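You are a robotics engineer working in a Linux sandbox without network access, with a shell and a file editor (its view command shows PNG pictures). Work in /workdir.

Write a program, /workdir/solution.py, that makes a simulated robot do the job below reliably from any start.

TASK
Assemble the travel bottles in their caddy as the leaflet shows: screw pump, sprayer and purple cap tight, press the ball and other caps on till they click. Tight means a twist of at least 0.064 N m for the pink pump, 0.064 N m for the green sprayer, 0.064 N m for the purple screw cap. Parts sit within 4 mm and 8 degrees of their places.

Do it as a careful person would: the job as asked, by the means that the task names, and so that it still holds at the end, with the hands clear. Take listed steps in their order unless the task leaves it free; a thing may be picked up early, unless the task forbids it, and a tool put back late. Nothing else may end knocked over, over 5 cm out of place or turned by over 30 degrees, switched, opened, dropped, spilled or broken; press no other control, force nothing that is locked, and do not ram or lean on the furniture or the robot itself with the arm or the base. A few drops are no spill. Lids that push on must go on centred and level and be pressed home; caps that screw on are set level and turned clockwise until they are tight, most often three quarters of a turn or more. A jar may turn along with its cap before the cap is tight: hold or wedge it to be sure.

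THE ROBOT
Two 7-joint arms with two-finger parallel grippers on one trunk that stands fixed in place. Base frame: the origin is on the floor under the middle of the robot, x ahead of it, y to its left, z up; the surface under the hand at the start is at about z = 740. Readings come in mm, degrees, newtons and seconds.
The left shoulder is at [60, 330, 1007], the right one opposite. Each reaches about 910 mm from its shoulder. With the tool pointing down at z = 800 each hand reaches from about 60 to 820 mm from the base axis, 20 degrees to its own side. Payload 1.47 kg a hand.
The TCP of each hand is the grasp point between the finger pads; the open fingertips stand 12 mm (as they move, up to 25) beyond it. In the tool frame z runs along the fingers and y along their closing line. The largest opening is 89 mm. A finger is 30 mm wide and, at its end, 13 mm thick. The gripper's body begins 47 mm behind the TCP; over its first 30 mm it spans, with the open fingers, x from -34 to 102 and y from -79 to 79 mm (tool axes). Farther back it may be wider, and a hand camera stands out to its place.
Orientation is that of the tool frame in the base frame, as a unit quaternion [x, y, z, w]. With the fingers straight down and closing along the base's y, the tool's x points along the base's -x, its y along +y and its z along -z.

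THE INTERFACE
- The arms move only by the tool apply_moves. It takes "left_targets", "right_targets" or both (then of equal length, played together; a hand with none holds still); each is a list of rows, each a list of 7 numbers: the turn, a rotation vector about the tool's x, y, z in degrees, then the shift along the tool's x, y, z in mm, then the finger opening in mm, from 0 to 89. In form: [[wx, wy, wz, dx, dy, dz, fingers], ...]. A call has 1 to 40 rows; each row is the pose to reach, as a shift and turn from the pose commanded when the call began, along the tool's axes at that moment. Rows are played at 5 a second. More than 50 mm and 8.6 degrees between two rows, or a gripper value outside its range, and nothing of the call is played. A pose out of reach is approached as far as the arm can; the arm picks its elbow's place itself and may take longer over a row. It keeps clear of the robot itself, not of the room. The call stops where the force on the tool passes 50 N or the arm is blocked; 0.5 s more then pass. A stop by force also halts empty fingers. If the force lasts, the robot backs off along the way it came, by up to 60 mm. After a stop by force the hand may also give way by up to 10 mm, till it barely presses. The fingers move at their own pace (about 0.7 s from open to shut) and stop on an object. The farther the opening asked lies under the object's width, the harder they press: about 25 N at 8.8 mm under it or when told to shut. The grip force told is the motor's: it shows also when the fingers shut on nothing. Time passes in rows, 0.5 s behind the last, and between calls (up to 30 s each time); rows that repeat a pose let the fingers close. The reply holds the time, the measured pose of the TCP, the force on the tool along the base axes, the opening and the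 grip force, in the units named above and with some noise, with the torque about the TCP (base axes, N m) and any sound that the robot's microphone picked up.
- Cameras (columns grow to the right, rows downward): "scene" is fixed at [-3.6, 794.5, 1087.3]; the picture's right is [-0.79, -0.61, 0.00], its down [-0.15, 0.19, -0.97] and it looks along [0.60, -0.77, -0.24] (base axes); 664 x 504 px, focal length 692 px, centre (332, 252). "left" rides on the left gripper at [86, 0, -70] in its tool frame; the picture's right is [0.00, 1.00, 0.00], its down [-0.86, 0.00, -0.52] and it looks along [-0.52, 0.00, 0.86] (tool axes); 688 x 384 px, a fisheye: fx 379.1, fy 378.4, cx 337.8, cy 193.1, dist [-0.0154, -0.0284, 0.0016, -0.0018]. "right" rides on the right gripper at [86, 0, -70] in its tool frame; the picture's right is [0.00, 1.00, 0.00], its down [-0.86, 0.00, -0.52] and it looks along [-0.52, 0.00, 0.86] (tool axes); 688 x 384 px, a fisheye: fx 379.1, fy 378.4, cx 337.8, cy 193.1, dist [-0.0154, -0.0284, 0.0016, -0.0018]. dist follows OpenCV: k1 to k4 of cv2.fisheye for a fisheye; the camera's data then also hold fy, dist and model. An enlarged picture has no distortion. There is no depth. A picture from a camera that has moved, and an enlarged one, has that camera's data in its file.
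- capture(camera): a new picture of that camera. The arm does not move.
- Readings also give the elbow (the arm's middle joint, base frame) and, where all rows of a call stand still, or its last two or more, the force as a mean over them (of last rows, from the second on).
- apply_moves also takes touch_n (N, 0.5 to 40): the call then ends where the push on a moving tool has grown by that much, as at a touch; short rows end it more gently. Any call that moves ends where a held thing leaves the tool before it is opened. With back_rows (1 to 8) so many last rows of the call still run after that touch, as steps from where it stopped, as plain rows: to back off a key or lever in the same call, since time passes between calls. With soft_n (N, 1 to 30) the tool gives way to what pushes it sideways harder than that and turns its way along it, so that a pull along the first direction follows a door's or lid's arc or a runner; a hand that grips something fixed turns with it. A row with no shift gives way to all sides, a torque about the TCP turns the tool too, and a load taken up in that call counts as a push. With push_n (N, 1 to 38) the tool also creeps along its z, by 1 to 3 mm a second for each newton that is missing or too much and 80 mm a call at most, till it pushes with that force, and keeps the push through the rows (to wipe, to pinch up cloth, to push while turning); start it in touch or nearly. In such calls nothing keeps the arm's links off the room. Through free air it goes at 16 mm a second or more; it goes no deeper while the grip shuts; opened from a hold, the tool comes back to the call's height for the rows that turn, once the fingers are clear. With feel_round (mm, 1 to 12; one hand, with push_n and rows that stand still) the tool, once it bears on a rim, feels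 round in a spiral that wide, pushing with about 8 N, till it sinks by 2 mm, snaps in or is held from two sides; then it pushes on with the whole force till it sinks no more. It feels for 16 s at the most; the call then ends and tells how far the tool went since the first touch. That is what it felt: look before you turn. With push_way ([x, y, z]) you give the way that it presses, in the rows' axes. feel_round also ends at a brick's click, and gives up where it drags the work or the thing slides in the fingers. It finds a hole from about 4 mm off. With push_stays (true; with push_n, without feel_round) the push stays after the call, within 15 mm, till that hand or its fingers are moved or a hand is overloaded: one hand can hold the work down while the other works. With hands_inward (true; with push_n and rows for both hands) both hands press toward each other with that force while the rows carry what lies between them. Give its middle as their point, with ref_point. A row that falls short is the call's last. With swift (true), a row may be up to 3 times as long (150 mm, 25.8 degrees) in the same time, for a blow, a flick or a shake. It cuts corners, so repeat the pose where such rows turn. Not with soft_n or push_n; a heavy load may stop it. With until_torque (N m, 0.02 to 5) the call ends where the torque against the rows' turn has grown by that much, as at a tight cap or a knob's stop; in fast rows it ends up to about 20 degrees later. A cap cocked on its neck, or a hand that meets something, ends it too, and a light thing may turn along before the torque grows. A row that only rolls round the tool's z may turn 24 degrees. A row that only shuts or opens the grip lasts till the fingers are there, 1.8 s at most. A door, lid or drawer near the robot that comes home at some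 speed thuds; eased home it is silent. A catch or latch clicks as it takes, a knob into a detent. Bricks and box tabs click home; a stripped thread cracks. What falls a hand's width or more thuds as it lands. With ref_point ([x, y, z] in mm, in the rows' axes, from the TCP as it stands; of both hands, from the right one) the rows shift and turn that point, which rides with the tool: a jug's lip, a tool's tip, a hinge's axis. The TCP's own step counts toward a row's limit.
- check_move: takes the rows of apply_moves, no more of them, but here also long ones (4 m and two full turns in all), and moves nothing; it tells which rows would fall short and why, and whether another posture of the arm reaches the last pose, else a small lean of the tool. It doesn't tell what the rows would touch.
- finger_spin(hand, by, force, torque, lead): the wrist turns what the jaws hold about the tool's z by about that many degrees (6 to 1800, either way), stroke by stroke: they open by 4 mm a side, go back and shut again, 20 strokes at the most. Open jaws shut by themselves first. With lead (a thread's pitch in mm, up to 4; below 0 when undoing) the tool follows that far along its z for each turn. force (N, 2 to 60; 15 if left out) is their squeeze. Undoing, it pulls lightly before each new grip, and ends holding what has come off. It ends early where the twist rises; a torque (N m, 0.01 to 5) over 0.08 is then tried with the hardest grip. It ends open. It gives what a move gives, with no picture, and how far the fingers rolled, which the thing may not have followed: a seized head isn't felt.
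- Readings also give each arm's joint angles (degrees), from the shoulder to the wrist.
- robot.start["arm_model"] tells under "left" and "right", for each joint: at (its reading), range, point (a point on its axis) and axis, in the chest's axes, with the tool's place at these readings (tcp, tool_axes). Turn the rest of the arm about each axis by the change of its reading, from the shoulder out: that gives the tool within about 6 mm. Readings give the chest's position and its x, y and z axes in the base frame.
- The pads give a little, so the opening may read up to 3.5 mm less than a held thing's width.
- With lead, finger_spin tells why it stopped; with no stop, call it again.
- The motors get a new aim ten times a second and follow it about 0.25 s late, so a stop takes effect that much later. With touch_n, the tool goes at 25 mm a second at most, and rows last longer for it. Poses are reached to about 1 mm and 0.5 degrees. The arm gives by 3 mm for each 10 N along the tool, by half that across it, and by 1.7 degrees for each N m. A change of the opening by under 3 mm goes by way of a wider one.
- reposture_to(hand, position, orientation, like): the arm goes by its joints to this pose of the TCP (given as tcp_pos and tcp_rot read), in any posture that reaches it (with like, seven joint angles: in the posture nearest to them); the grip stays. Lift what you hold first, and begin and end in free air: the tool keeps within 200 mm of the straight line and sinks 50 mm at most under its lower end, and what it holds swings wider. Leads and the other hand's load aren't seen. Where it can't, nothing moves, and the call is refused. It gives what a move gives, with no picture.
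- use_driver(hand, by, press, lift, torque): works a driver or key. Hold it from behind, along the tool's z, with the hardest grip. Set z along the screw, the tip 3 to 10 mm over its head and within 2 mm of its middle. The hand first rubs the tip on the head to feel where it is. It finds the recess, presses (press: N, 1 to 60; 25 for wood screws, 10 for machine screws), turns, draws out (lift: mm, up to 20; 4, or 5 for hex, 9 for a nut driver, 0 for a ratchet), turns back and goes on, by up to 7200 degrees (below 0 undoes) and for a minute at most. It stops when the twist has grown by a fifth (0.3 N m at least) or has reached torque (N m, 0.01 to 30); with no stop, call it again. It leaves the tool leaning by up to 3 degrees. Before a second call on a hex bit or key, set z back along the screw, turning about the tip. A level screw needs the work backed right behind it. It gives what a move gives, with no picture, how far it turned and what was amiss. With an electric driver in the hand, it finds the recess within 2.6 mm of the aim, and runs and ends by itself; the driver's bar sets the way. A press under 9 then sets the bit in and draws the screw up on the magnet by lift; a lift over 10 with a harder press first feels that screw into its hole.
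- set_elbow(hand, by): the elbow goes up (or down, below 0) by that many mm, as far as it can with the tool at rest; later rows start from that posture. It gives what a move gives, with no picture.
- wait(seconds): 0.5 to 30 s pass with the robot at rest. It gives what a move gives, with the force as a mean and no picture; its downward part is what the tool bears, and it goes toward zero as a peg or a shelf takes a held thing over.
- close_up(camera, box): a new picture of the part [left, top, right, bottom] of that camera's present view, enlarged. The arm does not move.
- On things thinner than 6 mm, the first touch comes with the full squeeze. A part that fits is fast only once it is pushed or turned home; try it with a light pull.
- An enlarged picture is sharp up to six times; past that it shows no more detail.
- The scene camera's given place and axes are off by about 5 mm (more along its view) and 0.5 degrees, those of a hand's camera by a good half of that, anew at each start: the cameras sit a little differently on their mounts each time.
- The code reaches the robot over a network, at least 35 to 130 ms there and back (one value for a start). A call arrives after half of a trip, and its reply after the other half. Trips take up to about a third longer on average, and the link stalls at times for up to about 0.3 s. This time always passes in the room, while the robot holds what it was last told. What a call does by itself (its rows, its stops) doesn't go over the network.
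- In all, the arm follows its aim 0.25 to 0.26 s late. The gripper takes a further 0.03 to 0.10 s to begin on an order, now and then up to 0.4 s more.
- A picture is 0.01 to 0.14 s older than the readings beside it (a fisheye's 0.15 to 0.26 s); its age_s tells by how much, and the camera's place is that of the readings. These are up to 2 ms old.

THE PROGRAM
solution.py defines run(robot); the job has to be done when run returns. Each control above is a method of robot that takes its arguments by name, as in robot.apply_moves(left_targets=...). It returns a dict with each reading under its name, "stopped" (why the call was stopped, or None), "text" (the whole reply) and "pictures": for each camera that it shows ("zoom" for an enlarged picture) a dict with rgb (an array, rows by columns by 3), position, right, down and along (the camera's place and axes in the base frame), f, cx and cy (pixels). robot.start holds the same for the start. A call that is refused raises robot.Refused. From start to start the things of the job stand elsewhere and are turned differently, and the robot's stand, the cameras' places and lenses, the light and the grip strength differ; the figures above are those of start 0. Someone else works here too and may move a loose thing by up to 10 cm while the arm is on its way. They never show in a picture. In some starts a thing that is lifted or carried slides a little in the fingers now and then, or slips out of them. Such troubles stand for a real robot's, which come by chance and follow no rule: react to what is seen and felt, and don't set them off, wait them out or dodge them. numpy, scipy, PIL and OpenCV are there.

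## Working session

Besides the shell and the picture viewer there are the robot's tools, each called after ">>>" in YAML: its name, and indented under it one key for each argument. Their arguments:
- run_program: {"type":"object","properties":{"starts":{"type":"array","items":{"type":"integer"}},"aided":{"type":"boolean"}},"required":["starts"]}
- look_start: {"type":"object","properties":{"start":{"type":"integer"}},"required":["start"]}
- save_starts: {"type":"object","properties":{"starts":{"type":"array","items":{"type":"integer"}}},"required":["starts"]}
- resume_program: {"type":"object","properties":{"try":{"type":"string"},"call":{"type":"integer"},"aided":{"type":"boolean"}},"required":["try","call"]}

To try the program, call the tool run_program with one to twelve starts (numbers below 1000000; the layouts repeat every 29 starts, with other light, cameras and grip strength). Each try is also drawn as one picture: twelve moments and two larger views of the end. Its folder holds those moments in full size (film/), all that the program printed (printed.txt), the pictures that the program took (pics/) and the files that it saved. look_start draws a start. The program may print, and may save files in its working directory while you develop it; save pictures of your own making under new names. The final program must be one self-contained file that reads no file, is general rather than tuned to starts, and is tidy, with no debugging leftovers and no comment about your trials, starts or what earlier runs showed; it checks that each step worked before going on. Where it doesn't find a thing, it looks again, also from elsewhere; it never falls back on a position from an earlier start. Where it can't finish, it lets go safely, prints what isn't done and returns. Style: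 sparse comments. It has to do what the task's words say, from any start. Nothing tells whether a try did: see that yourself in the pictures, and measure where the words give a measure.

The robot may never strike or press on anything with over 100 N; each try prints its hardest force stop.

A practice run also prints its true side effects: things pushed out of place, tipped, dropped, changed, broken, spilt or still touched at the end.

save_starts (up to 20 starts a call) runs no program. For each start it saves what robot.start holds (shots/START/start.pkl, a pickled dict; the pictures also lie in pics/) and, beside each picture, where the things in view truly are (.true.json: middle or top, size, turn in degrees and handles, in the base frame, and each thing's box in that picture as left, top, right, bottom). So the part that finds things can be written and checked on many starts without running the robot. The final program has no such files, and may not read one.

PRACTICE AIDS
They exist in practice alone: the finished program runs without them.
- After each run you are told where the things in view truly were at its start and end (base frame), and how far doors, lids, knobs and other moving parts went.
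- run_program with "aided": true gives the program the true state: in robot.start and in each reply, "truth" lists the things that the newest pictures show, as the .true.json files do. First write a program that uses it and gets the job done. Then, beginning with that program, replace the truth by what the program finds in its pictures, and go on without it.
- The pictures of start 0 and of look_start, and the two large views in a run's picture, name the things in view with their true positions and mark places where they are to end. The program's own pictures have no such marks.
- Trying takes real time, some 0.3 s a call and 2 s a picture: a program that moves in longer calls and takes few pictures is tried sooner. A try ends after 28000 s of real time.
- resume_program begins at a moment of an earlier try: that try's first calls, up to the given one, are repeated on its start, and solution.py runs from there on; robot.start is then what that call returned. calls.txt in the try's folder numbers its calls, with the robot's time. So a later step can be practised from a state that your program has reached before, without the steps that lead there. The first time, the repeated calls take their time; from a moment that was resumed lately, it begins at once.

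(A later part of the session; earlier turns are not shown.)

```bash
cd /workdir/dev; sed -n 341,660p p7_job.py; cat x_drop.py devwrap.py build.py lg.sh ed.py
```

```text
        scene, arm = self.scene, found[2][0].arm
        views = self.examine(arm, scene.seat(part), self.mouth(part))
        scene.check_caddy(views, part.cup)
        self.take(part, found)
        view = self.bring(arm, scene.seat(part), scene.headroom(part), self.mouth(part))
        arm.check_grip()
        view.cover([arm.load.point(solid.corners) for solid in part.body])
        if likeness(joined([scene.caddy, *scene.mounted]), [view], scene.furniture(), 2.5) < 0.15:
            raise Trouble('the caddy has moved')
        scene.check_caddy([*views, view], part.cup)
        self.clicked = False
        self.insert(arm, scene.seat(part))
        if part.kind != 'bottle' and not part.screws and not self.clicked:
            arm.push(PRESS, 12)
        self.release(arm, scene.seat(part))
        scene.mounted.append(part)
        part.engaged = self.clicked and part.kind != 'bottle' and not part.screws
        if part.kind == 'bottle' or part.engaged:
            scene.check_mounted([arm.look(self.surroundings(part))], part)
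            self.finished.append(part)

    def put_down(self, arm, place):
        """Sets the held part down on the board."""
        arm.part.shelved.append(place.centre)
        self.bring(arm, place, 25.0 if arm.grips(arm.load) else 55.0)
        lowest = arm.held().point(place.corners)[:, 2].min() - self.scene.board.p[2]
        rest = arm.pose()[0] - lowest * UP
        arm.steer(rest + 4.0 * UP, touch_n=3.0)
        arm.push(2.5, 14)
        if arm.pose()[0][2] > rest[2] + 20.0 and arm.grips(arm.load):
            raise Trouble(f'something is in the way of the {place.name}')
        self.release(arm, arm.held())

    def shelve(self, arm):
        for onward in (True, False):
            found = self.best_shelf(arm.part, arm.load, Holds.present(arm), {arm: []}, onward)
            if found:
                return self.put_down(arm, found[0])
        raise Trouble(f'no place to put the {arm.part.name} down')

    def relay(self, part, onward):
        """Moves a part to a handier place on the board, if there is a way."""
        for limit, held in itertools.product(COMFORT * np.array([0.6, 1.0, 1.5, 3.0]), part.variants()):
            holds = Holds.of(held)
            firsts = {arm: [self.taking(arm, held, holds)] for arm in self.arms}
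            while cheapest(holds, list(firsts.values()), limit):
                place, chain = self.best_shelf(part, held, holds, firsts, onward) or (None, None)
                if not place:
                    break
                found = cheapest(holds, [chain], limit + COMFORT)
                if found:
                    self.put_down(self.take(part, found), place)
                    return True
                del firsts[chain[0].arm]
        return False

    def study(self, part, arm=None):
        arm = arm or min(self.arms, key=lambda a: np.linalg.norm(part.p - a.shoulder))
        self.scene.check_loose(self.examine(arm, part, part.point(part.corners)), part)

    def free(self, part):
        """Moves a neighbour that keeps the fingers from a part."""
        holds = Holds.of(part)

        def takeable(*without):
            return cheapest(holds, [[self.taking(arm, part, holds, *without)] for arm in self.arms], COMFORT, False)

        near = [p for p in self.scene.loose() if p is not part and p.p is not None and p.kind != 'ball']
        near.sort(key=lambda p: np.linalg.norm(p.centre - part.centre))
        for other in [] if takeable() else near[:3]:
            if takeable(other):
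                self.study(other)
                if self.relay(other, False):
                    return True
        return False

    def fetch(self, todo):
        """Takes up one of the parts, or makes that easier."""
        scene = self.scene
        seen = [part for part in todo if part.p is not None]
        if not seen:
            raise Trouble(f'the {todo[0].name} is not in sight')
        seen.sort(key=lambda p: self.setbacks[p] + abs(p.axis[2]).round() / 2)
        plans = ((part, self.plan(part, confirm=False)) for part in seen)
        part, found = next((pair for pair in plans if pair[1]), (seen[0], None))
        self.current = part
        self.study(part, found and found[2][0].arm)
        if scene.sits(part, scene.foot(part.cup)):
            part.R = np.eye(3)
            scene.mounted.append(part)
            return
        found = self.plan(part)
        if not found and (self.relay(part, True) or self.free(part)):
            self.setbacks[part] += 0.5
            return
        found = found or self.plan(part, np.inf)
        if not found:
            raise Trouble(f'no way to bring the {part.name} to its place')
        self.put_on(part, found)

    # The caddy

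    def shortfall(self, p, R):
        """For places of the caddy: by how much its cups are too near the board's edge or too far for the arms."""
        cups = p[:, None] + np.array(list(CUPS.values()))[:, None] * R[:, None, :, 0]
        spare = np.max([ARM_REACH - arm.stretch(cups + 150.0 * UP, DOWN_TOOL) for arm in self.arms], 0)
        return (np.maximum(12 - self.scene.inset(cups), 0) + np.maximum(14 - spare, 0)).max(1)

    def steady_caddy(self):
        """Slides the caddy a little, so that it cannot tip over the board's edge when pressed, and is in reach."""
        scene, caddy = self.scene, self.scene.caddy
        shifts = lattice(36, 4)
        shifts = shifts[np.linalg.norm(self.dragged + shifts + CREEP, axis=1) < 41]
        shifts, turns = (np.array(c) for c in zip(*itertools.product(shifts, range(-24, 25, 4))))
        now = self.shortfall(caddy.p[None], caddy.R[None])[0]
        cost = self.shortfall(caddy.p + shifts, yawed(turns) @ caddy.R) + np.hypot(*shifts.T[:2]) / 12 + abs(turns) / 10
        steps, rim = np.linspace(0, 1, 6), shell((-92, 92), (-28, 28), (8, 8.1), 8)
        others = scene.things(caddy, *scene.mounted)
        for k in [k for k in np.argsort(cost)[:2000] if cost[k] < now - 3]:
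            places = [caddy.at(caddy.p + t * shifts[k], yawed(t * turns[k]) @ caddy.R) for t in steps]
            room = scene.room(rim, *(np.array(c) for c in zip(*[(c.p, c.R) for c in places])), others)
            if room.min() > min(room[0], 6.0) - 0.5 and self.drag(places):
                return True
        return False

    def drag(self, places):
        """Pinches a cup and draws the caddy through the places, if the hand has room."""
        scene, caddy, options = self.scene, self.scene.caddy, []
        for arm, x, flip in [(arm, x, flip) for arm in self.arms for x in CUPS.values() for flip in (0.0, 180.0)]:
            grip = np.array([x, 0.0, 18.0 + fingertip(42.0)])
            p, R = np.array([c.point(grip) for c in places]), attitude([bearing(c.R[:, 0]) + flip for c in places])
            if scene.room(hand_points(caddy.spread), p, R, scene.things(caddy)).min() > 2.5:
                options.append((strain(arm, p + 50.0 * UP, R).max() + abs(x) / 100, arm, grip, p, R))
        cost, arm, grip, p, R = min(options, key=lambda option: option[0], default=[np.inf] * 5)
        if np.isinf(cost):
            return False
        arm.opening = caddy.spread
        self.travel(arm, p[0] + 70.0 * UP, R[0])
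        scene.check_caddy([arm.look(caddy.point(caddy.corners))])
        self.close_on(arm, caddy, caddy.point(grip), R[0])
        yaw = bearing(arm.pose()[1][:, 0])
        arm.play([(q - p[0] + arm.aim_p + UP, M) for q, M in zip(p, R)], touch_n=12.0)
        turned = yawed(bearing(arm.pose()[1][:, 0]) - yaw) @ caddy.R
        shift = (arm.pose()[0] - turned @ grip - caddy.p) * [1, 1, 0]
        self.dragged += shift
        scene.shift_caddy(caddy.p + shift, turned)
        arm.grip(caddy.spread)
        arm.go(arm.aim_p + 70.0 * UP, step=25.0)
        scene.check_caddy([arm.look(caddy.point(caddy.corners))])
        return True

    # Fastening

    def top_grip(self, part):
        """Where the tool, pointing down, holds a part that has been put on."""
        return part.p + (max(part.grip[1] - 18.0, 2.5) + fingertip(2 * part.radius)) * UP

    def surroundings(self, part):
        return self.scene.foot(part.cup) + lattice(20, 20, (20.0, 110.0))

    def free_turn(self, arm, part, p, opening):
        """The widest clockwise sweep of the wrist over a part: its first bearing and its size."""
        yaws = arm.outward(p) + np.arange(135.0, -136.0, -22.5)
        room = self.scene.room(hand_points(opening), np.tile(p - 6.0 * UP, (len(yaws), 1)), attitude(yaws),
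                               self.scene.things(*self.scene.stack(part.cup)))
        labels, count = ndimage.label(room > 3.0)
        if not count:
            raise Trouble(f'no room over the {part.name}')
        free = yaws[labels == np.bincount(labels[labels > 0]).argmax()]
        size = min(np.ptp(free), 225.0)
        return free.mean() + size / 2, size

    def handiest(self, p):
        return min(self.arms, key=lambda arm: arm.stretch(p, DOWN_TOOL))

    def fasten(self, part):
        self.current, arm = part, self.handiest(part.p)
        arm.opening = part.spread
        self.scene.check_mounted(self.examine(arm, part, self.surroundings(part)), part)
        if part.screws:
            self.screw(arm, part)
        elif part.kind != 'bottle':
            self.press(arm, part)
        self.finished.append(part)

    def press(self, arm, part):
        """Presses a part home with the shut fingertips."""
        top = part.p + (part.corners[:, 2].max() + 3.0 + fingertip(0.0)) * UP
        yaw, size = self.free_turn(arm, part, top, 10)
        arm.opening, self.clicked = 0.0, False
        self.travel(arm, top + 25.0 * UP, attitude(yaw - size / 2))
        arm.steer(top + 2.0 * UP, touch_n=3.0)
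        arm.push(4.0, 10)
        arm.push(8.0 if part.kind == 'ball' else PRESS + 6.0, 12)
        arm.go(arm.aim_p + 45.0 * UP, step=25.0)
        arm.grip(part.spread)
        part.engaged |= self.clicked
        height = self.scene.check_mounted([arm.look(self.surroundings(part))], part)
        if not part.engaged and height > part.home + 1.5:
            raise Trouble(f'the {part.name} did not click')

    def stroke(self, arm, part, degrees, step):
        """Turns clockwise under pressure; returns how far, and whether the twist stopped it."""
        arm.push(SCREW_PUSH, 5)
        p, R = arm.pose()
        cut = arm.play(arm.rolled(degrees, step), push_n=SCREW_PUSH, until_torque=TIGHT)
        turned = (bearing(R[:, 0]) - bearing(arm.pose()[1][:, 0]) + 20.0) % 360.0 - 20.0
        sunk = np.clip(p[2] - arm.pose()[0][2], 0.0, abs(turned) / 90.0)
        part.p, part.engaged = part.p - sunk * UP, part.engaged or sunk > 0.8
        return turned, bool(cut) and 'torque' in cut

    def screw(self, arm, part):
        """Screws a part on till the twist stops a quick stroke and then a slow one."""
        yaw, size = self.free_turn(arm, part, self.top_grip(part), part.spread)
        self.travel(arm, self.top_grip(part) + 45.0 * UP, attitude(yaw))
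        stopped = tight = False
        for _ in range(10):
            self.close_on(arm, part, self.top_grip(part), attitude(yaw))
            axle, used = arm.pose()[0], 0.0
            while used < size - 30.0 and not tight:
                turned, cut = self.stroke(arm, part, *((30.0, 3.0) if stopped else (size - used, 15.0)))
                used, stopped, tight = used + max(turned, 5.0), cut, cut and stopped
            self.let_go(arm, part, axle)
            views = [arm.look(self.surroundings(part))]
            arm.go(R=attitude(yaw - (size if used < size / 2 else 0.0) / 2))
            self.scene.check_caddy([*views, arm.look(self.surroundings(part))], part.cup, [part])
            if tight and part.p[2] > self.scene.foot(part.cup)[2] + part.home + 3.5:
                self.back_off(arm, part, yaw - size, size)
                raise Trouble(f'the {part.name} has jammed')
            if tight:
                arm.go(arm.aim_p + 20.0 * UP)
                return
            arm.go(R=attitude(yaw))
        raise Trouble(f'the {part.name} does not get tight')

    def back_off(self, arm, part, yaw, degrees):
        """Undoes a part that has jammed short of home, so that it can sit level again."""
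        arm.go(R=attitude(yaw))
        self.close_on(arm, part, self.top_grip(part), attitude(yaw))
        arm.push(SCREW_PUSH, 5)
        arm.play(arm.rolled(-degrees, 15.0), push_n=SCREW_PUSH)
        self.let_go(arm, part, self.top_grip(part))

    def let_go(self, arm, part, axle):
        arm.steer(np.array([*axle[:2], arm.pose()[0][2] + 1.0]))
        arm.grip(part.spread)
        arm.go(arm.aim_p + 30.0 * UP, step=15.0)

    # The whole job

    def withdraw(self):
        """After a setback: the hands let go of what they do not carry, and rise."""
        for arm in self.arms:
            if arm.part and not arm.grips(arm.load) and arm.reading('width') < 2.5:
                arm.part = arm.load = None
            if not arm.part and arm.opening < arm.reading('width') + 1.0:
                arm.grip(min(max(arm.reading('width') + 10.0, 25.0), 89.0))
            if arm.aim_p[2] < 950.0:
                arm.go(arm.drawn_in(arm.aim_p + 70.0 * UP, arm.aim_R), step=25.0)

    def advance(self, todo):
        """Does the next thing towards having the parts of a step fast."""
        carrier = next((arm for arm in self.arms if arm.part), None)
        resting = [part for part in todo if part in self.scene.mounted]
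        if carrier:
            self.shelve(carrier)
        elif self.unsure:
            survey = self.first_survey if self.scene.rack.p is None else self.survey
            survey((0.0, -50.0, 50.0)[int(sum(self.setbacks.values())) % 3])
        elif resting:
            self.fasten(resting[0])
        else:
            self.fetch(todo)

    def inspect(self):
        """A last look at the top of each bottle."""
        scene = self.scene
        points = scene.caddy.point(shell((-80, 80), (-20, 20), (0, 110), 200))
        views = self.examine(self.handiest(scene.caddy.p), scene.caddy, points + 40.0 * UP)
        for cup in CUPS:
            self.current = part = scene.stack(cup)[-1]
            self.finished.remove(part)
            if scene.check_mounted(views, part) > part.home + 3.0:
                raise Trouble(f'the {part.name} is not home')
            self.finished.append(part)

    def work(self):
        while max(self.setbacks.values(), default=0) < PATIENCE:
            steps = [[part for part in step if part not in self.finished] for step in self.scene.steps]
            try:
                if not any(steps):
                    return self.inspect()
                if self.current is self.scene.caddy and not self.unsure and self.steady_caddy():
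                    self.steady_caddy()
                self.advance(next(filter(None, steps)))
            except (Trouble, self.robot.Refused) as trouble:
                print(f'Setback: {trouble}.')
                self.setbacks[self.current] += 1
                self.unsure = True
                self.withdraw()

    def leave(self):
        self.withdraw()
        for arm in self.arms if self.scene.rack.p is not None else ():
            if arm.part:
                self.shelve(arm)
            self.park(arm)


def run(robot):
    job = Job(robot)
    for task in (job.work, job.leave):
        try:
            task()
        except (Trouble, robot.Refused) as trouble:
            print(f'Stopped: {trouble}.')
    missing = [part.name for part in job.scene.parts if part not in job.finished]
    print(f'Not done: {", ".join(missing)}.' if missing else 'All parts are in place and fast.')
# practice only: opens the fingers once at a random moment of some carries, to exercise the recovery
_call = Job.call
_D = {}
def _dcall(self, name, **k):
    if 'rng' not in _D:
        _D['rng'] = np.random.default_rng(int(abs(self.robot.start['left_tcp_pos'][0]) * 10) + SEED)
        _D['when'] = {p.name: _D['rng'].uniform(0, 45) for p in self.scene.parts if _D['rng'].random() < CHANCE[p.kind]}
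    arm = next((a for a in self.arms if a.part and a.opening == 0 and a.side + '_targets' in k), None)
    if name == 'apply_moves' and arm and arm.part.name in _D['when'] and 'push_n' not in k:
        rows = k[arm.side + '_targets']; left = _D['when'][arm.part.name]
        if left >= len(rows): _D['when'][arm.part.name] -= len(rows)
        else:
            del _D['when'][arm.part.name]; n = int(left)
            rows = rows[:n] + [r[:6] + [float(arm.load.spread)] for r in (rows + rows[-1:] * 2)[n:n + 2]]
            _call(self, name, **{**k, arm.side + '_targets': rows})
            reply = _call(self, name, **{arm.side + '_targets': [[0.] * 7]})
            c = arm.held().centre; print('DROP', _S['n'], arm.part.name, c.round(), 'local', self.scene.board.local(c).round()); LOG('DROP', arm.part.name, c)
            reply['stopped'] = 'dropped'
            return reply
    return _call(self, name, **k)
Job.call = _dcall
SEED = 1; CHANCE = dict(bottle=.5, pump=.5, ball=1., cap=.6)


# ======== development only ========
import pickle as _pk, time as _t, traceback as _tb, json as _js
np.set_printoptions(precision=1, suppress=True, linewidth=200)
_L = open('log.txt', 'w', buffering=1); _S = dict(depth=0, n=0, truth={}, views=[], quiet=0)
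_TN = {'pink bottle': 'pink travel bottle', 'green bottle': 'green travel bottle', 'purple bottle': 'purple travel bottle', 'roller ball': 'white roller ball', 'green cap': 'green bottle cap', 'pink cap': 'pink bottle cap', 'caddy': 'white bottle caddy', 'rack': 'wooden pump rack', 'board': 'blue felt board'}
def LOG(*a): print(' ' * _S['depth'] + ' '.join(str(x) for x in a), file=_L)
def _short(x):
    if isinstance(x, Thing): return x.name
    if isinstance(x, Arm): return x.side
    if isinstance(x, (float, np.floating)): return '%.2f' % x
    if isinstance(x, np.ndarray): return str(x) if x.shape == (3,) else ('yaw%.0f/lean%.0f' % (yaw_and_lean(x)[0], angle(x[:, 2], -UP)) if x.shape == (3, 3) else '')
    if isinstance(x, (list, tuple)): return '(' + ','.join(_short(v) for v in x[:4]) + ')'
    if isinstance(x, Stances): return x.arm.side
    if isinstance(x, View): return 'v%d' % x.n
    return str(x)[:60] if isinstance(x, (int, str, bool, np.integer, np.bool_)) or x is None else ''
def _trace(cls, names):
    for name in names:
        if not hasattr(cls, name): continue
        def wrap_(f, name=name):
            def g(self, *a, **k):
                LOG('>', name, *[_short(x) for x in a]); _S['depth'] += 1; t = _t.process_time()
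                if name in ('find_parts', 'find_furniture', 'find_board', 'find_rack_'): _S['quiet'] += 1
                try:
                    r = f(self, *a, **k)
                    if r is not None or _t.process_time() - t > 1: LOG('=', name, _short(r), 'cpu %.1f' % (_t.process_time() - t))
                    return r
                except Trouble as e:
                    if not getattr(e, 'told', 0): e.told = 1; LOG('!! TROUBLE', e); print('TROUBLE', _S['n'], e)
                    raise
                finally:
                    _S['depth'] -= 1
                    if name in ('find_parts', 'find_furniture', 'find_board', 'find_rack_'): _S['quiet'] -= 1
                    if name == 'find_parts':
                        for q in self.things(): LOG('   found', q.name, _where(q))
            return g
        setattr(cls, name, wrap_(getattr(cls, name)))
_trace(Job, [n for n in vars(Job) if not n.startswith('_') and n not in 'call follow clear_path low_ways high_ways mouth together parking park travel make_room taking seating shortfall handiest top_grip surroundings balance work advance'.split()])
_trace(Scene, 'find_parts find_furniture find_board find_caddy check_caddy check_mounted check_loose'.split())
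def _where(q):
    s = 'p%s tilt %.1f az %.0f' % (q.p, angle(q.axis, UP), bearing(q.axis) if angle(q.axis, UP) > 3 else bearing(q.R[:, 0]))
    t = _S['truth'].get(_TN.get(q.name, q.name))
    if t and (isinstance(q, Part) or q.name in ('caddy', 'rack') or 'bottle' in q.name):
        z = {'caddy': 14, 'rack': 32, 'roller ball': 10.5}.get(q.name, 38 if 'bottle' in q.name else (q.corners[:, 2].min() + q.corners[:, 2].max()) / 2)
        s += ' ERR%s truetilt %s' % (q.point([0, 0, z]) - t['centre'], t['tilt'])
    return s
_fit = fit
def fit(thing, views, *a, **k):
    c = thing.centre; r = _fit(thing, views, *a, **k)
    if not _S['quiet']:
        LOG('fit', thing.name, [v.n for v in views], 'like %.2f' % r, 'moved', thing.centre - c, _where(thing))
        others = k.get('others', a[3] if len(a) > 3 else ())
        for v in views:
            if v.dist is None: v.marks.append(v.project(thing.outline(v, others)[0]).astype(np.float16))
    return r
_vi = View.__init__
def _view(self, arm, picture):
    _vi(self, arm, picture); self.n = _S['n']; self.marks = []
    _S['views'].append(dict(n=self.n, side=arm.side, pose=arm.pose(), width=arm.reading('width'), marks=self.marks, truth=dict(_S['truth']),
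                            pic={k: v for k, v in picture.items() if k != 'rgb'}))
View.__init__ = _view
class _Robot:
    def __init__(s, robot):
        s.robot, s.start, s.Refused = robot, robot.start, robot.Refused
    def __getattr__(s, name):
        def f(**k):
            _S['n'] += 1
            try: r = getattr(s.robot, name)(**k)
            except s.Refused as e: LOG('#%d' % _S['n'], name, 'REFUSED', e); raise
            for t in r.get('truth') or []: _S['truth'][t['name']] = t
            extra = [l[:260] for l in r['text'].split('\n') if l and not l.startswith(('left_', 'right_', 'chest', 'time', 'left joints', 'right joints'))]
            sides = [h for h in ('left', 'right') if h + '_targets' in k]
            opts = {a: v for a, v in k.items() if 'targets' not in a and a != 'push_way'}
            if name == 'check_move':
                if 'fall short' in r['text']: LOG('#%d' % _S['n'], 'check', extra)
            elif sides:
                h = sides[0]
                LOG('#%d' % _S['n'], h[0], len(k[h + '_targets']), opts or '', 't%.0f' % r['time'], np.array(r[h + '_tcp_pos']), 'F', np.array(r[h + '_contact_force']), 'Tz', r[h + '_ft_torque'][2],
                    'w', r[h + '_width'], 'g', r[h + '_gripper_force'], 'j', np.array(r[h + '_joint angles']).round().astype(int), extra or '')
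            elif name == 'reposture_to': LOG('#%d' % _S['n'], 'REPOSTURE', k['hand'], 't%.0f' % r['time'], np.array(r[k['hand'] + '_tcp_pos']), np.array(r[k['hand'] + '_joint angles']).round().astype(int), r[k['hand'] + '_elbow'], extra)
            elif name == 'set_elbow': LOG('#%d' % _S['n'], 'ELBOW', k['hand'], r[k['hand'] + '_elbow'], np.array(r[k['hand'] + '_joint angles']).round().astype(int), [e for e in extra if 'out of reach' not in e])
            elif name not in ('wait', 'capture', 'close_up') or 'heard' in r['text']: LOG('#%d' % _S['n'], name, opts, extra)
            return r
        return f
_run = run
_ji = Job.__init__
def _job(self, robot): _ji(self, robot); _S['job'] = self
Job.__init__ = _job
def run(robot):
    t = _t.time()
    try: _run(_Robot(robot))
    except Exception: LOG(_tb.format_exc()); print(_tb.format_exc()[-600:])
    j = _S['job']
    _pk.dump(dict(views=_S['views'], mounts={a.side: (a.mount, a.cast) for a in j.arms}, things={t.name: (t.p, t.R) for t in [j.scene.board, *j.scene.things()]}), open('meta.pkl', 'wb'))
    print('finished', len(j.finished), 'calls', _S['n'], 'sim', j.reply.get('time'), 'cpu %.0f' % _t.process_time())
import sys,glob
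s=''.join(open(f).read() for f in sorted(glob.glob('/workdir/dev/p[1-9]_*.py')))
if 'final' not in sys.argv:
    for a in sys.argv[1:]: s+='\n'+open(f'/workdir/dev/{a}.py').read()
    s+=open('/workdir/dev/devwrap.py').read()
compile(s,'solution.py','exec'); open('/workdir/solution.py','w').write(s); print(len(s.split('\n')),'lines')
# lg.sh RUN FROM TO [width]: log between calls
awk -v a=$2 -v b=$3 '{ if (match($0,/#[0-9]+ /)) n=substr($0,RSTART+1,RLENGTH-2)+0; if (n>=a && n<=b) print }' $(ls -d /workdir/runs/*_start$1 | tail -1)/log.txt | sed -e 's/^ *//' -e 's/  */ /g' -e 's/the force on the tool changed by as much as was asked; the commanded pose is now the pose measured/touch/' | cut -c1-${4:-200}
def sub(f,a,b,n=1):
    s=open(f).read(); assert s.count(a)>=1,(f,a); open(f,'w').write(s.replace(a,b) if n==0 else s.replace(a,b,n))
def block(f,a,b,new):
    s=open(f).read(); i=s.index(a); j=s.index(b,i+1) if b else len(s); open(f,'w').write(s[:i]+new+s[j:])
P1,P2,P3,P4,P5,P6,P7='p1_arm.py p2_shapes.py p3_view.py p4_things.py p5_scene.py p6_plan.py p7_job.py'.split()
```

```bash
cd /workdir/dev; for s in 222 223 226 230; do echo == $s; cat ../runs/028_start$s/printed.txt | cut -c1-170; ls ../runs/028_start$s; done
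```

```text
== 222
DROP 68 pink bottle [ 472. -139.  829.] local [91. 33. 81.]
TROUBLE 68 the right arm was stopped on its way (dropped)
Setback: the right arm was stopped on its way (dropped).
DROP 338 green sprayer [464. -67. 819.] local [18. 27. 71.]
TROUBLE 338 the right arm was stopped on its way (dropped)
Setback: the right arm was stopped on its way (dropped).
DROP 408 pink pump [412.  91. 858.] local [-141.  -22.  111.]
TROUBLE 408 the right arm was stopped on its way (dropped)
Setback: the right arm was stopped on its way (dropped).
DROP 757 roller ball [462. -62. 867.] local [ 13.  25. 119.]
TROUBLE 757 the right arm was stopped on its way (dropped)
Setback: the right arm was stopped on its way (dropped).
TROUBLE 860 the purple screw cap is not where it was
Setback: the purple screw cap is not where it was.
DROP 936 purple screw cap [380. -60. 871.] local [  9. -57. 124.]
TROUBLE 937 the purple screw cap met something on its way down
Setback: the purple screw cap met something on its way down.
DROP 1133 pink cap [ 429. -327.  792.] local [277. -14.  45.]
TROUBLE 1133 the pink cap has slipped
Setback: the pink cap has slipped.
All parts are in place and fast.
finished 9 calls 1229 sim 1645.0 cpu 302
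calls.txt
film.png
log.txt
meta.pkl
printed.txt
solution.py
== 223
TROUBLE 65 the left arm was stopped on its way (stopped in row 10 (left hand): the held thing left the tool; the commanded pose is now the measured one)
Setback: the left arm was stopped on its way (stopped in row 10 (left hand): the held thing left the tool; the commanded pose is now the measured one).
DROP 188 purple bottle [541. 160. 812.] local [-50.   6.  64.]
TROUBLE 193 the purple bottle did not go in
Setback: the purple bottle did not go in.
DROP 502 green sprayer [685. 189. 813.] local [-79. 150.  65.]
TROUBLE 502 the left arm was stopped on its way (dropped)
Setback: the left arm was stopped on its way (dropped).
DROP 718 roller ball [621. 105. 813.] local [ 6. 86. 65.]
TROUBLE 718 the left arm was stopped on its way (dropped)
Setback: the left arm was stopped on its way (dropped).
TROUBLE 758 the roller ball is not where it was
Setback: the roller ball is not where it was.
TROUBLE 831 the roller ball does not sit right
Setback: the roller ball does not sit right.
TROUBLE 879 the roller ball does not sit right
Setback: the roller ball does not sit right.
TROUBLE 928 the roller ball does not sit right
Setback: the roller ball does not sit right.
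TROUBLE 979 the roller ball does not sit right
Setback: the roller ball does not sit right.
TROUBLE 1029 the roller ball does not sit right
Setback: the roller ball does not sit right.
Not done: roller ball, purple screw cap, green cap, pink cap.
finished 5 calls 1036 sim 1436.1 cpu 270
calls.txt
film.png
log.txt
meta.pkl
printed.txt
solution.py
== 226
DROP 78 pink bottle [502. 274. 811.] local [-164.  115.   63.]
TROUBLE 78 the pink bottle has slipped
Setback: the pink bottle has slipped.
DROP 236 green bottle [555.  92. 818.] local [ 21. 160.  70.]
TROUBLE 236 the right arm was stopped on its way (dropped)
Setback: the right arm was stopped on its way (dropped).
DROP 380 pink pump [353. 125. 789.] local [-20. -40.  42.]
TROUBLE 380 the left arm was stopped on its way (dropped)
Setback: the left arm was stopped on its way (dropped).
DROP 543 green sprayer [333.  56. 783.] local [ 48. -63.  35.]
TROUBLE 543 the left arm was stopped on its way (dropped)
Setback: the left arm was stopped on its way (dropped).
DROP 720 roller ball [473.  72. 812.] local [38. 77. 64.]
TROUBLE 720 the left arm was stopped on its way (dropped)
Setback: the left arm was stopped on its way (dropped).
TROUBLE 768 no way to bring the roller ball to its place
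Setback: no way to bring the roller ball to its place.
TROUBLE 817 no way to bring the roller ball to its place
Setback: no way to bring the roller ball to its place.
TROUBLE 866 no way to bring the roller ball to its place
Setback: no way to bring the roller ball to its place.
TROUBLE 915 no way to bring the roller ball to its place
Setback: no way to bring the roller ball to its place.
TROUBLE 964 no way to bring the roller ball to its place
Setback: no way to bring the roller ball to its place.
TROUBLE 1013 no way to bring the roller ball to its place
Setback: no way to bring the roller ball to its place.
Not done: roller ball, purple screw cap, green cap, pink cap.
finished 5 calls 1020 sim 1663.6 cpu 547
calls.txt
film.png
log.txt
meta.pkl
printed.txt
solution.py
== 230
TROUBLE 463 the roller ball cannot be put in place as it is held
Setback: the roller ball cannot be put in place as it is held.
DROP 469 roller ball [440. -36. 841.] local [103.  50.  94.]
TROUBLE 469 the left arm was stopped on its way (dropped)
Setback: the left arm was stopped on its way (dropped).
TROUBLE 510 the roller ball is not where it was
Setback: the roller ball is not where it was.
TROUBLE 551 the roller ball is not where it was
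Setback: the roller ball is not where it was.
TROUBLE 594 the roller ball is not where it was
Setback: the roller ball is not where it was.
TROUBLE 636 the roller ball is not where it was
Setback: the roller ball is not where it was.
TROUBLE 677 the roller ball is not where it was
Setback: the roller ball is not where it was.
Not done: roller ball, purple screw cap, green cap, pink cap.
finished 5 calls 684 sim 894.3 cpu 153
calls.txt
film.png
log.txt
meta.pkl
printed.txt
solution.py
```

```bash
cd /workdir/dev; bash lg.sh 230 425 475 230
```

```text
#425 l 5 {'push_n': 13.0} t546 [352.7 130.6 841.7] F [-4.1 2.9 13.2] Tz 0.0 w 24.2 g 27.7 j [-89 18 122 150 -23 42 81] 
#426 l 10 {'push_n': 13.0, 'until_torque': 0.1} t547 [353.3 131. 842.1] F [-0.5 0.4 1.3] Tz 0.02 w 24.2 g 28.2 j [-88 18 121 150 -23 42 78] ['stopped in row 3 (left hand): the torque grew by the amount asked; the commanded pose is
= stroke (2.25,True) cpu 0.0
> let_go left green sprayer [350.9 133.1 842.5]
#427 l 1 t548 [351. 132.7 841.9] F [ 1.8 -0.5 0.9] Tz 0.0 w 24.2 g 28.2 j [-89 19 122 150 -24 42 79] 
#428 l 1 t549 [351. 133.2 842.3] F [ 0.1 0.9 -1.4] Tz 0.02 w 34.8 g 0.1 j [-89 19 122 150 -24 43 79] 
#429 l 3 t551 [351.3 132.7 872.2] F [-0.6 -0.7 0.3] Tz -0.01 w 34.8 g 0.0 j [-91 24 126 148 -26 50 81] 
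#432 l 4 t553 [351.4 132.3 872.6] F [ 0. -0.2 0.1] Tz 0.0 w 34.8 g 0.1 j [-80 33 116 147 -36 55 28] 
> check_caddy (v431,v434) green (green sprayer)
fit caddy [431, 434] like 0.50 moved [-0.2 -1.5 0. ] p[349.4 130. 747. ] tilt 0.0 az -18 ERR[ 0.4 -1. -1. ] truetilt 0
fit green bottle [431, 434] like 0.49 moved [-1.5 -0.6 -0. ] p[348.9 130.9 751. ] tilt 0.0 az 0 ERR[-0.1 -1.1 -1. ] truetilt 0
= check_caddy None cpu 1.1
#435 l 1 t556 [350.6 132.7 892.6] F [-0.4 0.5 0.4] Tz 0.0 w 34.8 g 0.1 j [-82 35 119 145 -36 59 28] 
= screw None cpu 4.9
= fasten None cpu 6.9
> fetch (roller ball)
> plan roller ball
= plan (4.07,32,(left,left)) cpu 1.2
> study roller ball left
> examine left roller ball 
> route left [455.3 -44.7 892.9] yaw-40/lean15
#437 l 8 t560 [453.8 -44.2 908.4] F [-0.6 -0.4 0.6] Tz -0.01 w 34.8 g 0.1 j [ 2 31 57 100 -42 73 34] 
#438 l 2 t561 [454.8 -44.6 892.1] F [0. 0.1 0.3] Tz -0.03 w 34.8 g 0.0 j [ 3 32 56 101 -44 71 35] 
> route left [498.5 6.9 892.9] yaw-17/lean15
#442 l 6 t564 [498.9 7.8 892.9] F [-0.4 0.6 -0.1] Tz 0.04 w 34.8 g 0.2 j [-22 37 64 104 -21 60 30] 
= examine (v440,v444) cpu 0.6
> check_loose (v440,v444) roller ball
fit rack [440, 444] like 0.72 moved [-0.9 -0.4 0. ] p[472.2 -94.7 747. ] tilt 0.0 az -93 ERR[-0.8 -0.7 -1. ] truetilt 0
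> plan roller ball
= plan (4.07,32,(left,left)) cpu 1.2
> put_on roller ball (4.07,32,(left,left))
> examine left roller ball 
> route left [424. 140. 940.5] yaw-10/lean15
#448 l 6 t570 [425. 142.4 940. ] F [-0.4 -0.3 -0.7] Tz 0.0 w 34.8 g 0.1 j [-83 26 109 130 -11 60 24] 
> route left [388. 83.1 940.5] yaw-32/lean15
#452 l 6 t573 [388.4 82.9 940.1] F [ 0.2 -0.5 1.1] Tz -0.04 w 34.8 g 0.0 j [-78 13 125 129 -28 65 29] 
= examine (v450,v454) cpu 0.9
> check_caddy (v450,v454) purple
fit caddy [450, 454] like 0.58 moved [-0.1 0.3 0. ] p[349.3 130.3 747. ] tilt 0.0 az -18 ERR[ 0.3 -0.8 -1. ] truetilt 0
fit purple bottle [450, 454] like 0.71 moved [-0.2 -0.2 0. ] p[405.6 111.4 751. ] tilt 0.0 az -0 ERR[-0.4 -0.6 -1. ] truetilt 0
= check_caddy None cpu 1.1
> take roller ball (4.07,32,(left,left))
> route left [476. -19.3 846.9] yaw-55/lean0
#456 l 9 t578 [476.4 -20. 847. ] F [-1. 0.7 -0.8] Tz 0.0 w 24.8 g 0.3 j [-99 -30 134 108 27 54 -33] 
> check_loose (v458) roller ball
fit rack [458] like 0.61 moved [-1.4 0.7 0. ] p[471.7 -93.6 747. ] tilt 0.0 az -93 ERR[-1.3 0.4 -1. ] truetilt 0
#459 l 1 t580 [475.9 -17.9 819.9] F [ 0.4 -0.2 -0.3] Tz 0.03 w 24.8 g 0.0 j [-100 -33 135 109 30 50 -35] 
> close_on left roller ball [475.5 -18.2 791.9] yaw-55/lean0
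#460 l 1 {'touch_n': 4.0} t581 [475.6 -17.8 790.9] F [-0.6 -0.6 -0.3] Tz -0.01 w 24.8 g 0.1 j [-102 -36 137 110 33 47 -37] 
#461 l 1 t582 [475.4 -18.2 791.1] F [ 0.4 -0.3 0.5] Tz 0.01 w 15.6 g 27.9 j [-102 -36 137 110 33 47 -37] 
#462 l 1 t583 [475.3 -18.1 797.1] F [-0.4 -0.9 -0.2] Tz -0.01 w 15.6 g 28.6 j [-101 -35 137 110 32 48 -37] 
> way_out left [ 0. 0. 25.]
= way_out (([475.5 -17.8 810. ],yaw-55/lean0),([475.5 -17.8 822.5],yaw-55/lean0)) cpu 0.2
#463 l 2 {'touch_n': 2.5} t585 [475.2 -17.4 821.5] F [ 0. -0.3 -0.8] Tz -0.01 w 15.6 g 27.6 j [-99 -33 134 109 30 51 -36] 
= take left cpu 0.5
> bring left roller ball 35.00 
!! TROUBLE the roller ball cannot be put in place as it is held
> withdraw
#464 l 3 t586 [476. -18. 892.] F [ 0.7 0.8 -0.7] Tz -0.01 w 15.6 g 28.2 j [-96 -26 130 106 24 59 -31] 
#465 r 1 t587 [ 302.2 -599.5 1060.8] F [-0.2 -0.4 0.8] Tz 0.01 w 44.8 g 0.2 j [-22 -25 -21 124 -9 80 9] 
> shelve left
> best_shelf roller ball roller ball True
= best_shelf (roller ball,(left)) cpu 4.5
> put_down left roller ball
> bring left roller ball 25.00
> route left [368.4 -68.6 805.1] yaw-52/lean0
#468 l 2 t593 [440.8 -35.2 862. ] F [ 0.7 0.3 -0.9] Tz 0.01 w 25.3 g 0.1 j [-92 -26 132 112 24 53 -27] ['heard: thud']
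#469 l 1 t594 [440.3 -35.4 862.7] F [ 0.3 -0.3 0.4] Tz 0.01 w 0.1 g 22.4 j [-92 -25 132 112 24 53 -27] 
DROP roller ball [440.3 -35.5 841.1]
!! TROUBLE the left arm was stopped on its way (dropped)
> withdraw
#470 l 1 t595 [440.3 -35.4 862.7] F [0.3 0.2 0. ] Tz 0.0 w 24.7 g 0.1 j [-92 -25 131 112 24 53 -27] 
#471 l 3 t596 [437.4 -34.7 932. ] F [0.2 0.5 0.3] Tz 0.01 w 24.7 g 0.0 j [-87 -19 126 107 18 62 -23] 
#472 r 1 t597 [ 302.2 -599.5 1060.8] F [ 1.3 0.4 -0.3] Tz -0.03 w 54.3 g 0.0 j [-22 -25 -21 124 -9 80 9] 
> survey 50.00
> route left [ 309. 580.1 1060. ] yaw45/lean0
#474 l 14 t601 [ 305.8 582.2 1061. ] F [-0.9 0.2 -0.1] Tz 0.02 w 24.7 g 0.0 j [-144 55 129 122 -40 98 39] 
> survey_views 50.00
#475 l 6 t602 [ 307.1 580. 1060.5] F [-0.4 0.1 0.1] Tz -0.03 w 24.7 g 0.0 j [-123 77 132 119 -54 118 -60] 
```

```bash
cd /workdir/dev; bash lg.sh 223 755 835 200 | grep -v "^#.* [lr] [0-9]* *t" | head -90
```

```text
= examine (v754,v758) cpu 0.6
> check_loose (v754,v758) roller ball
fit rack [754, 758] like 0.73 moved [-1.3 -1.4 0. ] p[619.4 -51. 747.7] tilt 0.0 az -90 ERR[-1.6 -1. -0.3] truetilt 0
!! TROUBLE the roller ball is not where it was
> withdraw
> survey 0.00
> route left [ 300. 600. 1060.] yaw48/lean0
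> survey_views 0.00
= survey_views (v766,v768,v771,v773) cpu 0.3
> find_all (v766,v768,v771,v773)
fit rack [768, 788, 773, 778, 783] like 0.64 moved [ 0.3 -0.2 0. ] p[621.1 -49.8 747.7] tilt 0.0 az -90 ERR[ 0.1 0.2 -0.3] truetilt 0
> find_caddy (v766,v768,v771,v773)
> check_caddy (v776,v781,v786,v778)
fit caddy [776, 781, 786, 778, 783] like 0.59 moved [-0.7 -0.1 0. ] p[484.5 164.4 747.7] tilt 0.0 az -7 ERR[ 0.5 0.4 -0.3] truetilt 0
= find_caddy None cpu 3.4
> find_parts (v766,v768,v771,v773) (roller ball,purple screw cap,green cap,pink cap)
= find_parts None cpu 6.1
found leaflet p[770.4 42.9 739.7] tilt 0.0 az -3
found basket p[624.7 589.5 739.7] tilt 0.0 az 0
found shirt p[ 564.6 -379.7 739.7] tilt 0.0 az -1
found rack p[621.1 -49.8 747.7] tilt 0.0 az -90 ERR[ 0.1 0.2 -0.3] truetilt 0
found caddy p[484.5 164.4 747.7] tilt 0.0 az -7 ERR[ 0.5 0.4 -0.3] truetilt 0
found pink bottle p[424.8 172.7 751.7] tilt 0.0 az 0 ERR[ 0.8 0.7 -0.3] truetilt 0
found green bottle p[483.8 165.2 751.7] tilt 0.0 az 0 ERR[ 0.8 0.2 -0.3] truetilt 0
found purple bottle p[543.1 157. 751.7] tilt 0.0 az 0 ERR[ 0.1 -0. -0.3] truetilt 0
found pink pump p[424.8 172.7 814.1] tilt 0.0 az 0 ERR[ 0.8 0.7 -1.4] truetilt 0
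found green sprayer p[483.8 165.2 814.2] tilt 0.0 az 0 ERR[ 0.8 0.2 -1.3] truetilt 0
found roller ball p[623.1 65.2 747.8] tilt 0.0 az -0 ERR[0.1 0.2 0.3] truetilt 0
found purple screw cap p[574.6 90.5 747.9] tilt 0.0 az -0 ERR[0.6 0.5 0.4] truetilt 0
found green cap p[524.7 -90.4 747.9] tilt 0.0 az -1 ERR[-0.3 0.6 -0.1] truetilt 0
found pink cap p[408.8 -2.3 747.8] tilt 0.0 az 0 ERR[-0.2 0.7 -0.2] truetilt 0
= find_all None cpu 10.2
= survey None cpu 10.6
> fetch (roller ball)
> plan roller ball
= plan (3.04,32,(left,left)) cpu 0.8
> study roller ball left
> examine left roller ball 
> route left [608.8 34.7 882.8] yaw-25/lean15
#794 ELBOW left [224.1, 196.9, 1215.6] [ 42 36 -11 83 -10 64 12] []
> route left [637.4 95.6 882.8] yaw-3/lean15
= examine (v793,v798) cpu 0.4
> check_loose (v793,v798) roller ball
fit roller ball [793, 798] like 0.76 moved [-0.7 -0.7 0.7] p[621.5 64.7 748.5] tilt 4.8 az -10 ERR[-0.7 -0.4 1. ] truetilt 0
fit roller ball [793, 798] like 0.75 moved [-0.2 0.1 0.5] p[622.2 64.6 748.2] tilt 0.0 az 1 ERR[-0.8 -0.4 0.7] truetilt 0
> plan roller ball
= plan (2.92,32,(left,left)) cpu 0.9
> put_on roller ball (2.92,32,(left,left))
> examine left roller ball 
> route left [554.5 188.7 941.3] yaw3/lean15
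> route left [531.8 125.3 941.3] yaw-20/lean15
= examine (v804,v808) cpu 0.7
> check_caddy (v804,v808) purple
fit caddy [804, 808] like 0.59 moved [ 0.1 -0.9 0. ] p[484.6 163.5 747.7] tilt 0.0 az -7 ERR[ 0.6 -0.5 -0.3] truetilt 0
fit purple bottle [804, 808] like 0.71 moved [-0.2 -0.1 -0. ] p[543. 155.9 751.7] tilt 0.0 az -0 ERR[ 0. -1.1 -0.3] truetilt 0
= check_caddy None cpu 1.0
> take roller ball (2.92,32,(left,left))
> route left [622.2 64.6 837.1] yaw-55/lean0
> check_loose (v812) roller ball
fit roller ball [812] like 0.69 moved [-0.1 0.7 -0. ] p[622.1 65.3 748.2] tilt 0.0 az 1 ERR[-0.9 0.3 0.7] truetilt 0
> close_on left roller ball [622.1 65.3 782.1] yaw-55/lean0
#814 l 1 {'touch_n': 4.0} t1124 [623.3 66.1 784.1] F [ 0.3 -0.3 0.1] Tz -0.01 w 24.8 g 0.0 j [ 22 42 3 88 -3 50 -28] 
> way_out left [ 0. 0. 25.]
= way_out (([622.2 65.4 800.5],yaw-55/lean0),([622.2 65.4 813. ],yaw-55/lean0)) cpu 0.1
#819 l 2 {'touch_n': 2.5} t1130 [619. 65.3 814.1] F [-0.1 0.5 0. ] Tz 0.01 w 15.2 g 23.7 j [ 22 38 4 89 -3 53 -28] 
= take left cpu 0.3
> bring left roller ball 35.00 
> route left [542.7 156. 890.5] yaw-20/lean0
> check_load left v824
fit roller ball [824] like 0.45 moved [-0.1 -0.1 -0. ] p[543.8 154.4 857.4] tilt 0.0 az 160 ERR[-0.2 0.4 -0.1] truetilt 0
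fit roller ball [824] like 0.45 moved [-0.1 -0.2 -0.1] p[543.5 154.4 857.3] tilt 1.1 az 160 ERR[-0.3 0.3 -0.2] truetilt 0
= bring v824 cpu 0.5
> check_caddy (v804,v808,v824) purple
fit caddy [804, 808, 824] like 0.58 moved [0.1 0. 0. ] p[484.7 163.5 747.7] tilt 0.0 az -7 ERR[ 0.7 -0.5 -0.3] truetilt 0
fit purple bottle [804, 808, 824] like 0.70 moved [-0.1 0. -0. ] p[543. 155.9 751.7] tilt 0.0 az 0 ERR[-0. -1.1 -0.3] truetilt 0
> insert left roller ball
#826 l 1 {'touch_n': 3.0} t1138 [542.7 156.4 866. ] F [ 0.3 0. -0.1] Tz -0.02 w 15.2 g 24.2 j [ 23 15 -3 116 1 50 -1] 
#827 l 18 {'push_n': 4.0} t1143 [543.6 156.7 856.1] F [-1.1 0.5 4.7] Tz 0.03 w 15.2 g 23.8 j [ 23 16 -3 116 1 48 -1] ['heard: snap']
> release left roller ball
> check_mounted (v831) roller ball
> check_caddy (v831) purple (roller ball)
fit caddy [831] like 0.49 moved [-1.4 -0. -0. ] p[483.3 163.4 747.7] tilt 0.0 az -7 ERR[-0.7 -0.6 -0.3] truetilt 0
fit purple bottle [831] like 0.43 moved [ 2.3 -0.4 -0. ] p[543.9 155.7 751.7] tilt 0.0 az -0 ERR[-0.1 -0.3 -0.3] truetilt 0
fit roller ball [831] like 0.00 moved [0. 0. 0.] p[543.9 155.7 820.7] tilt 0.0 az 0 ERR[-0.1 -0.3 -0.8] truetilt 0
!! TROUBLE the roller ball does not sit right
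> withdraw
> survey -50.00
> route left [ 300. 600. 1060.] yaw48/lean0
```

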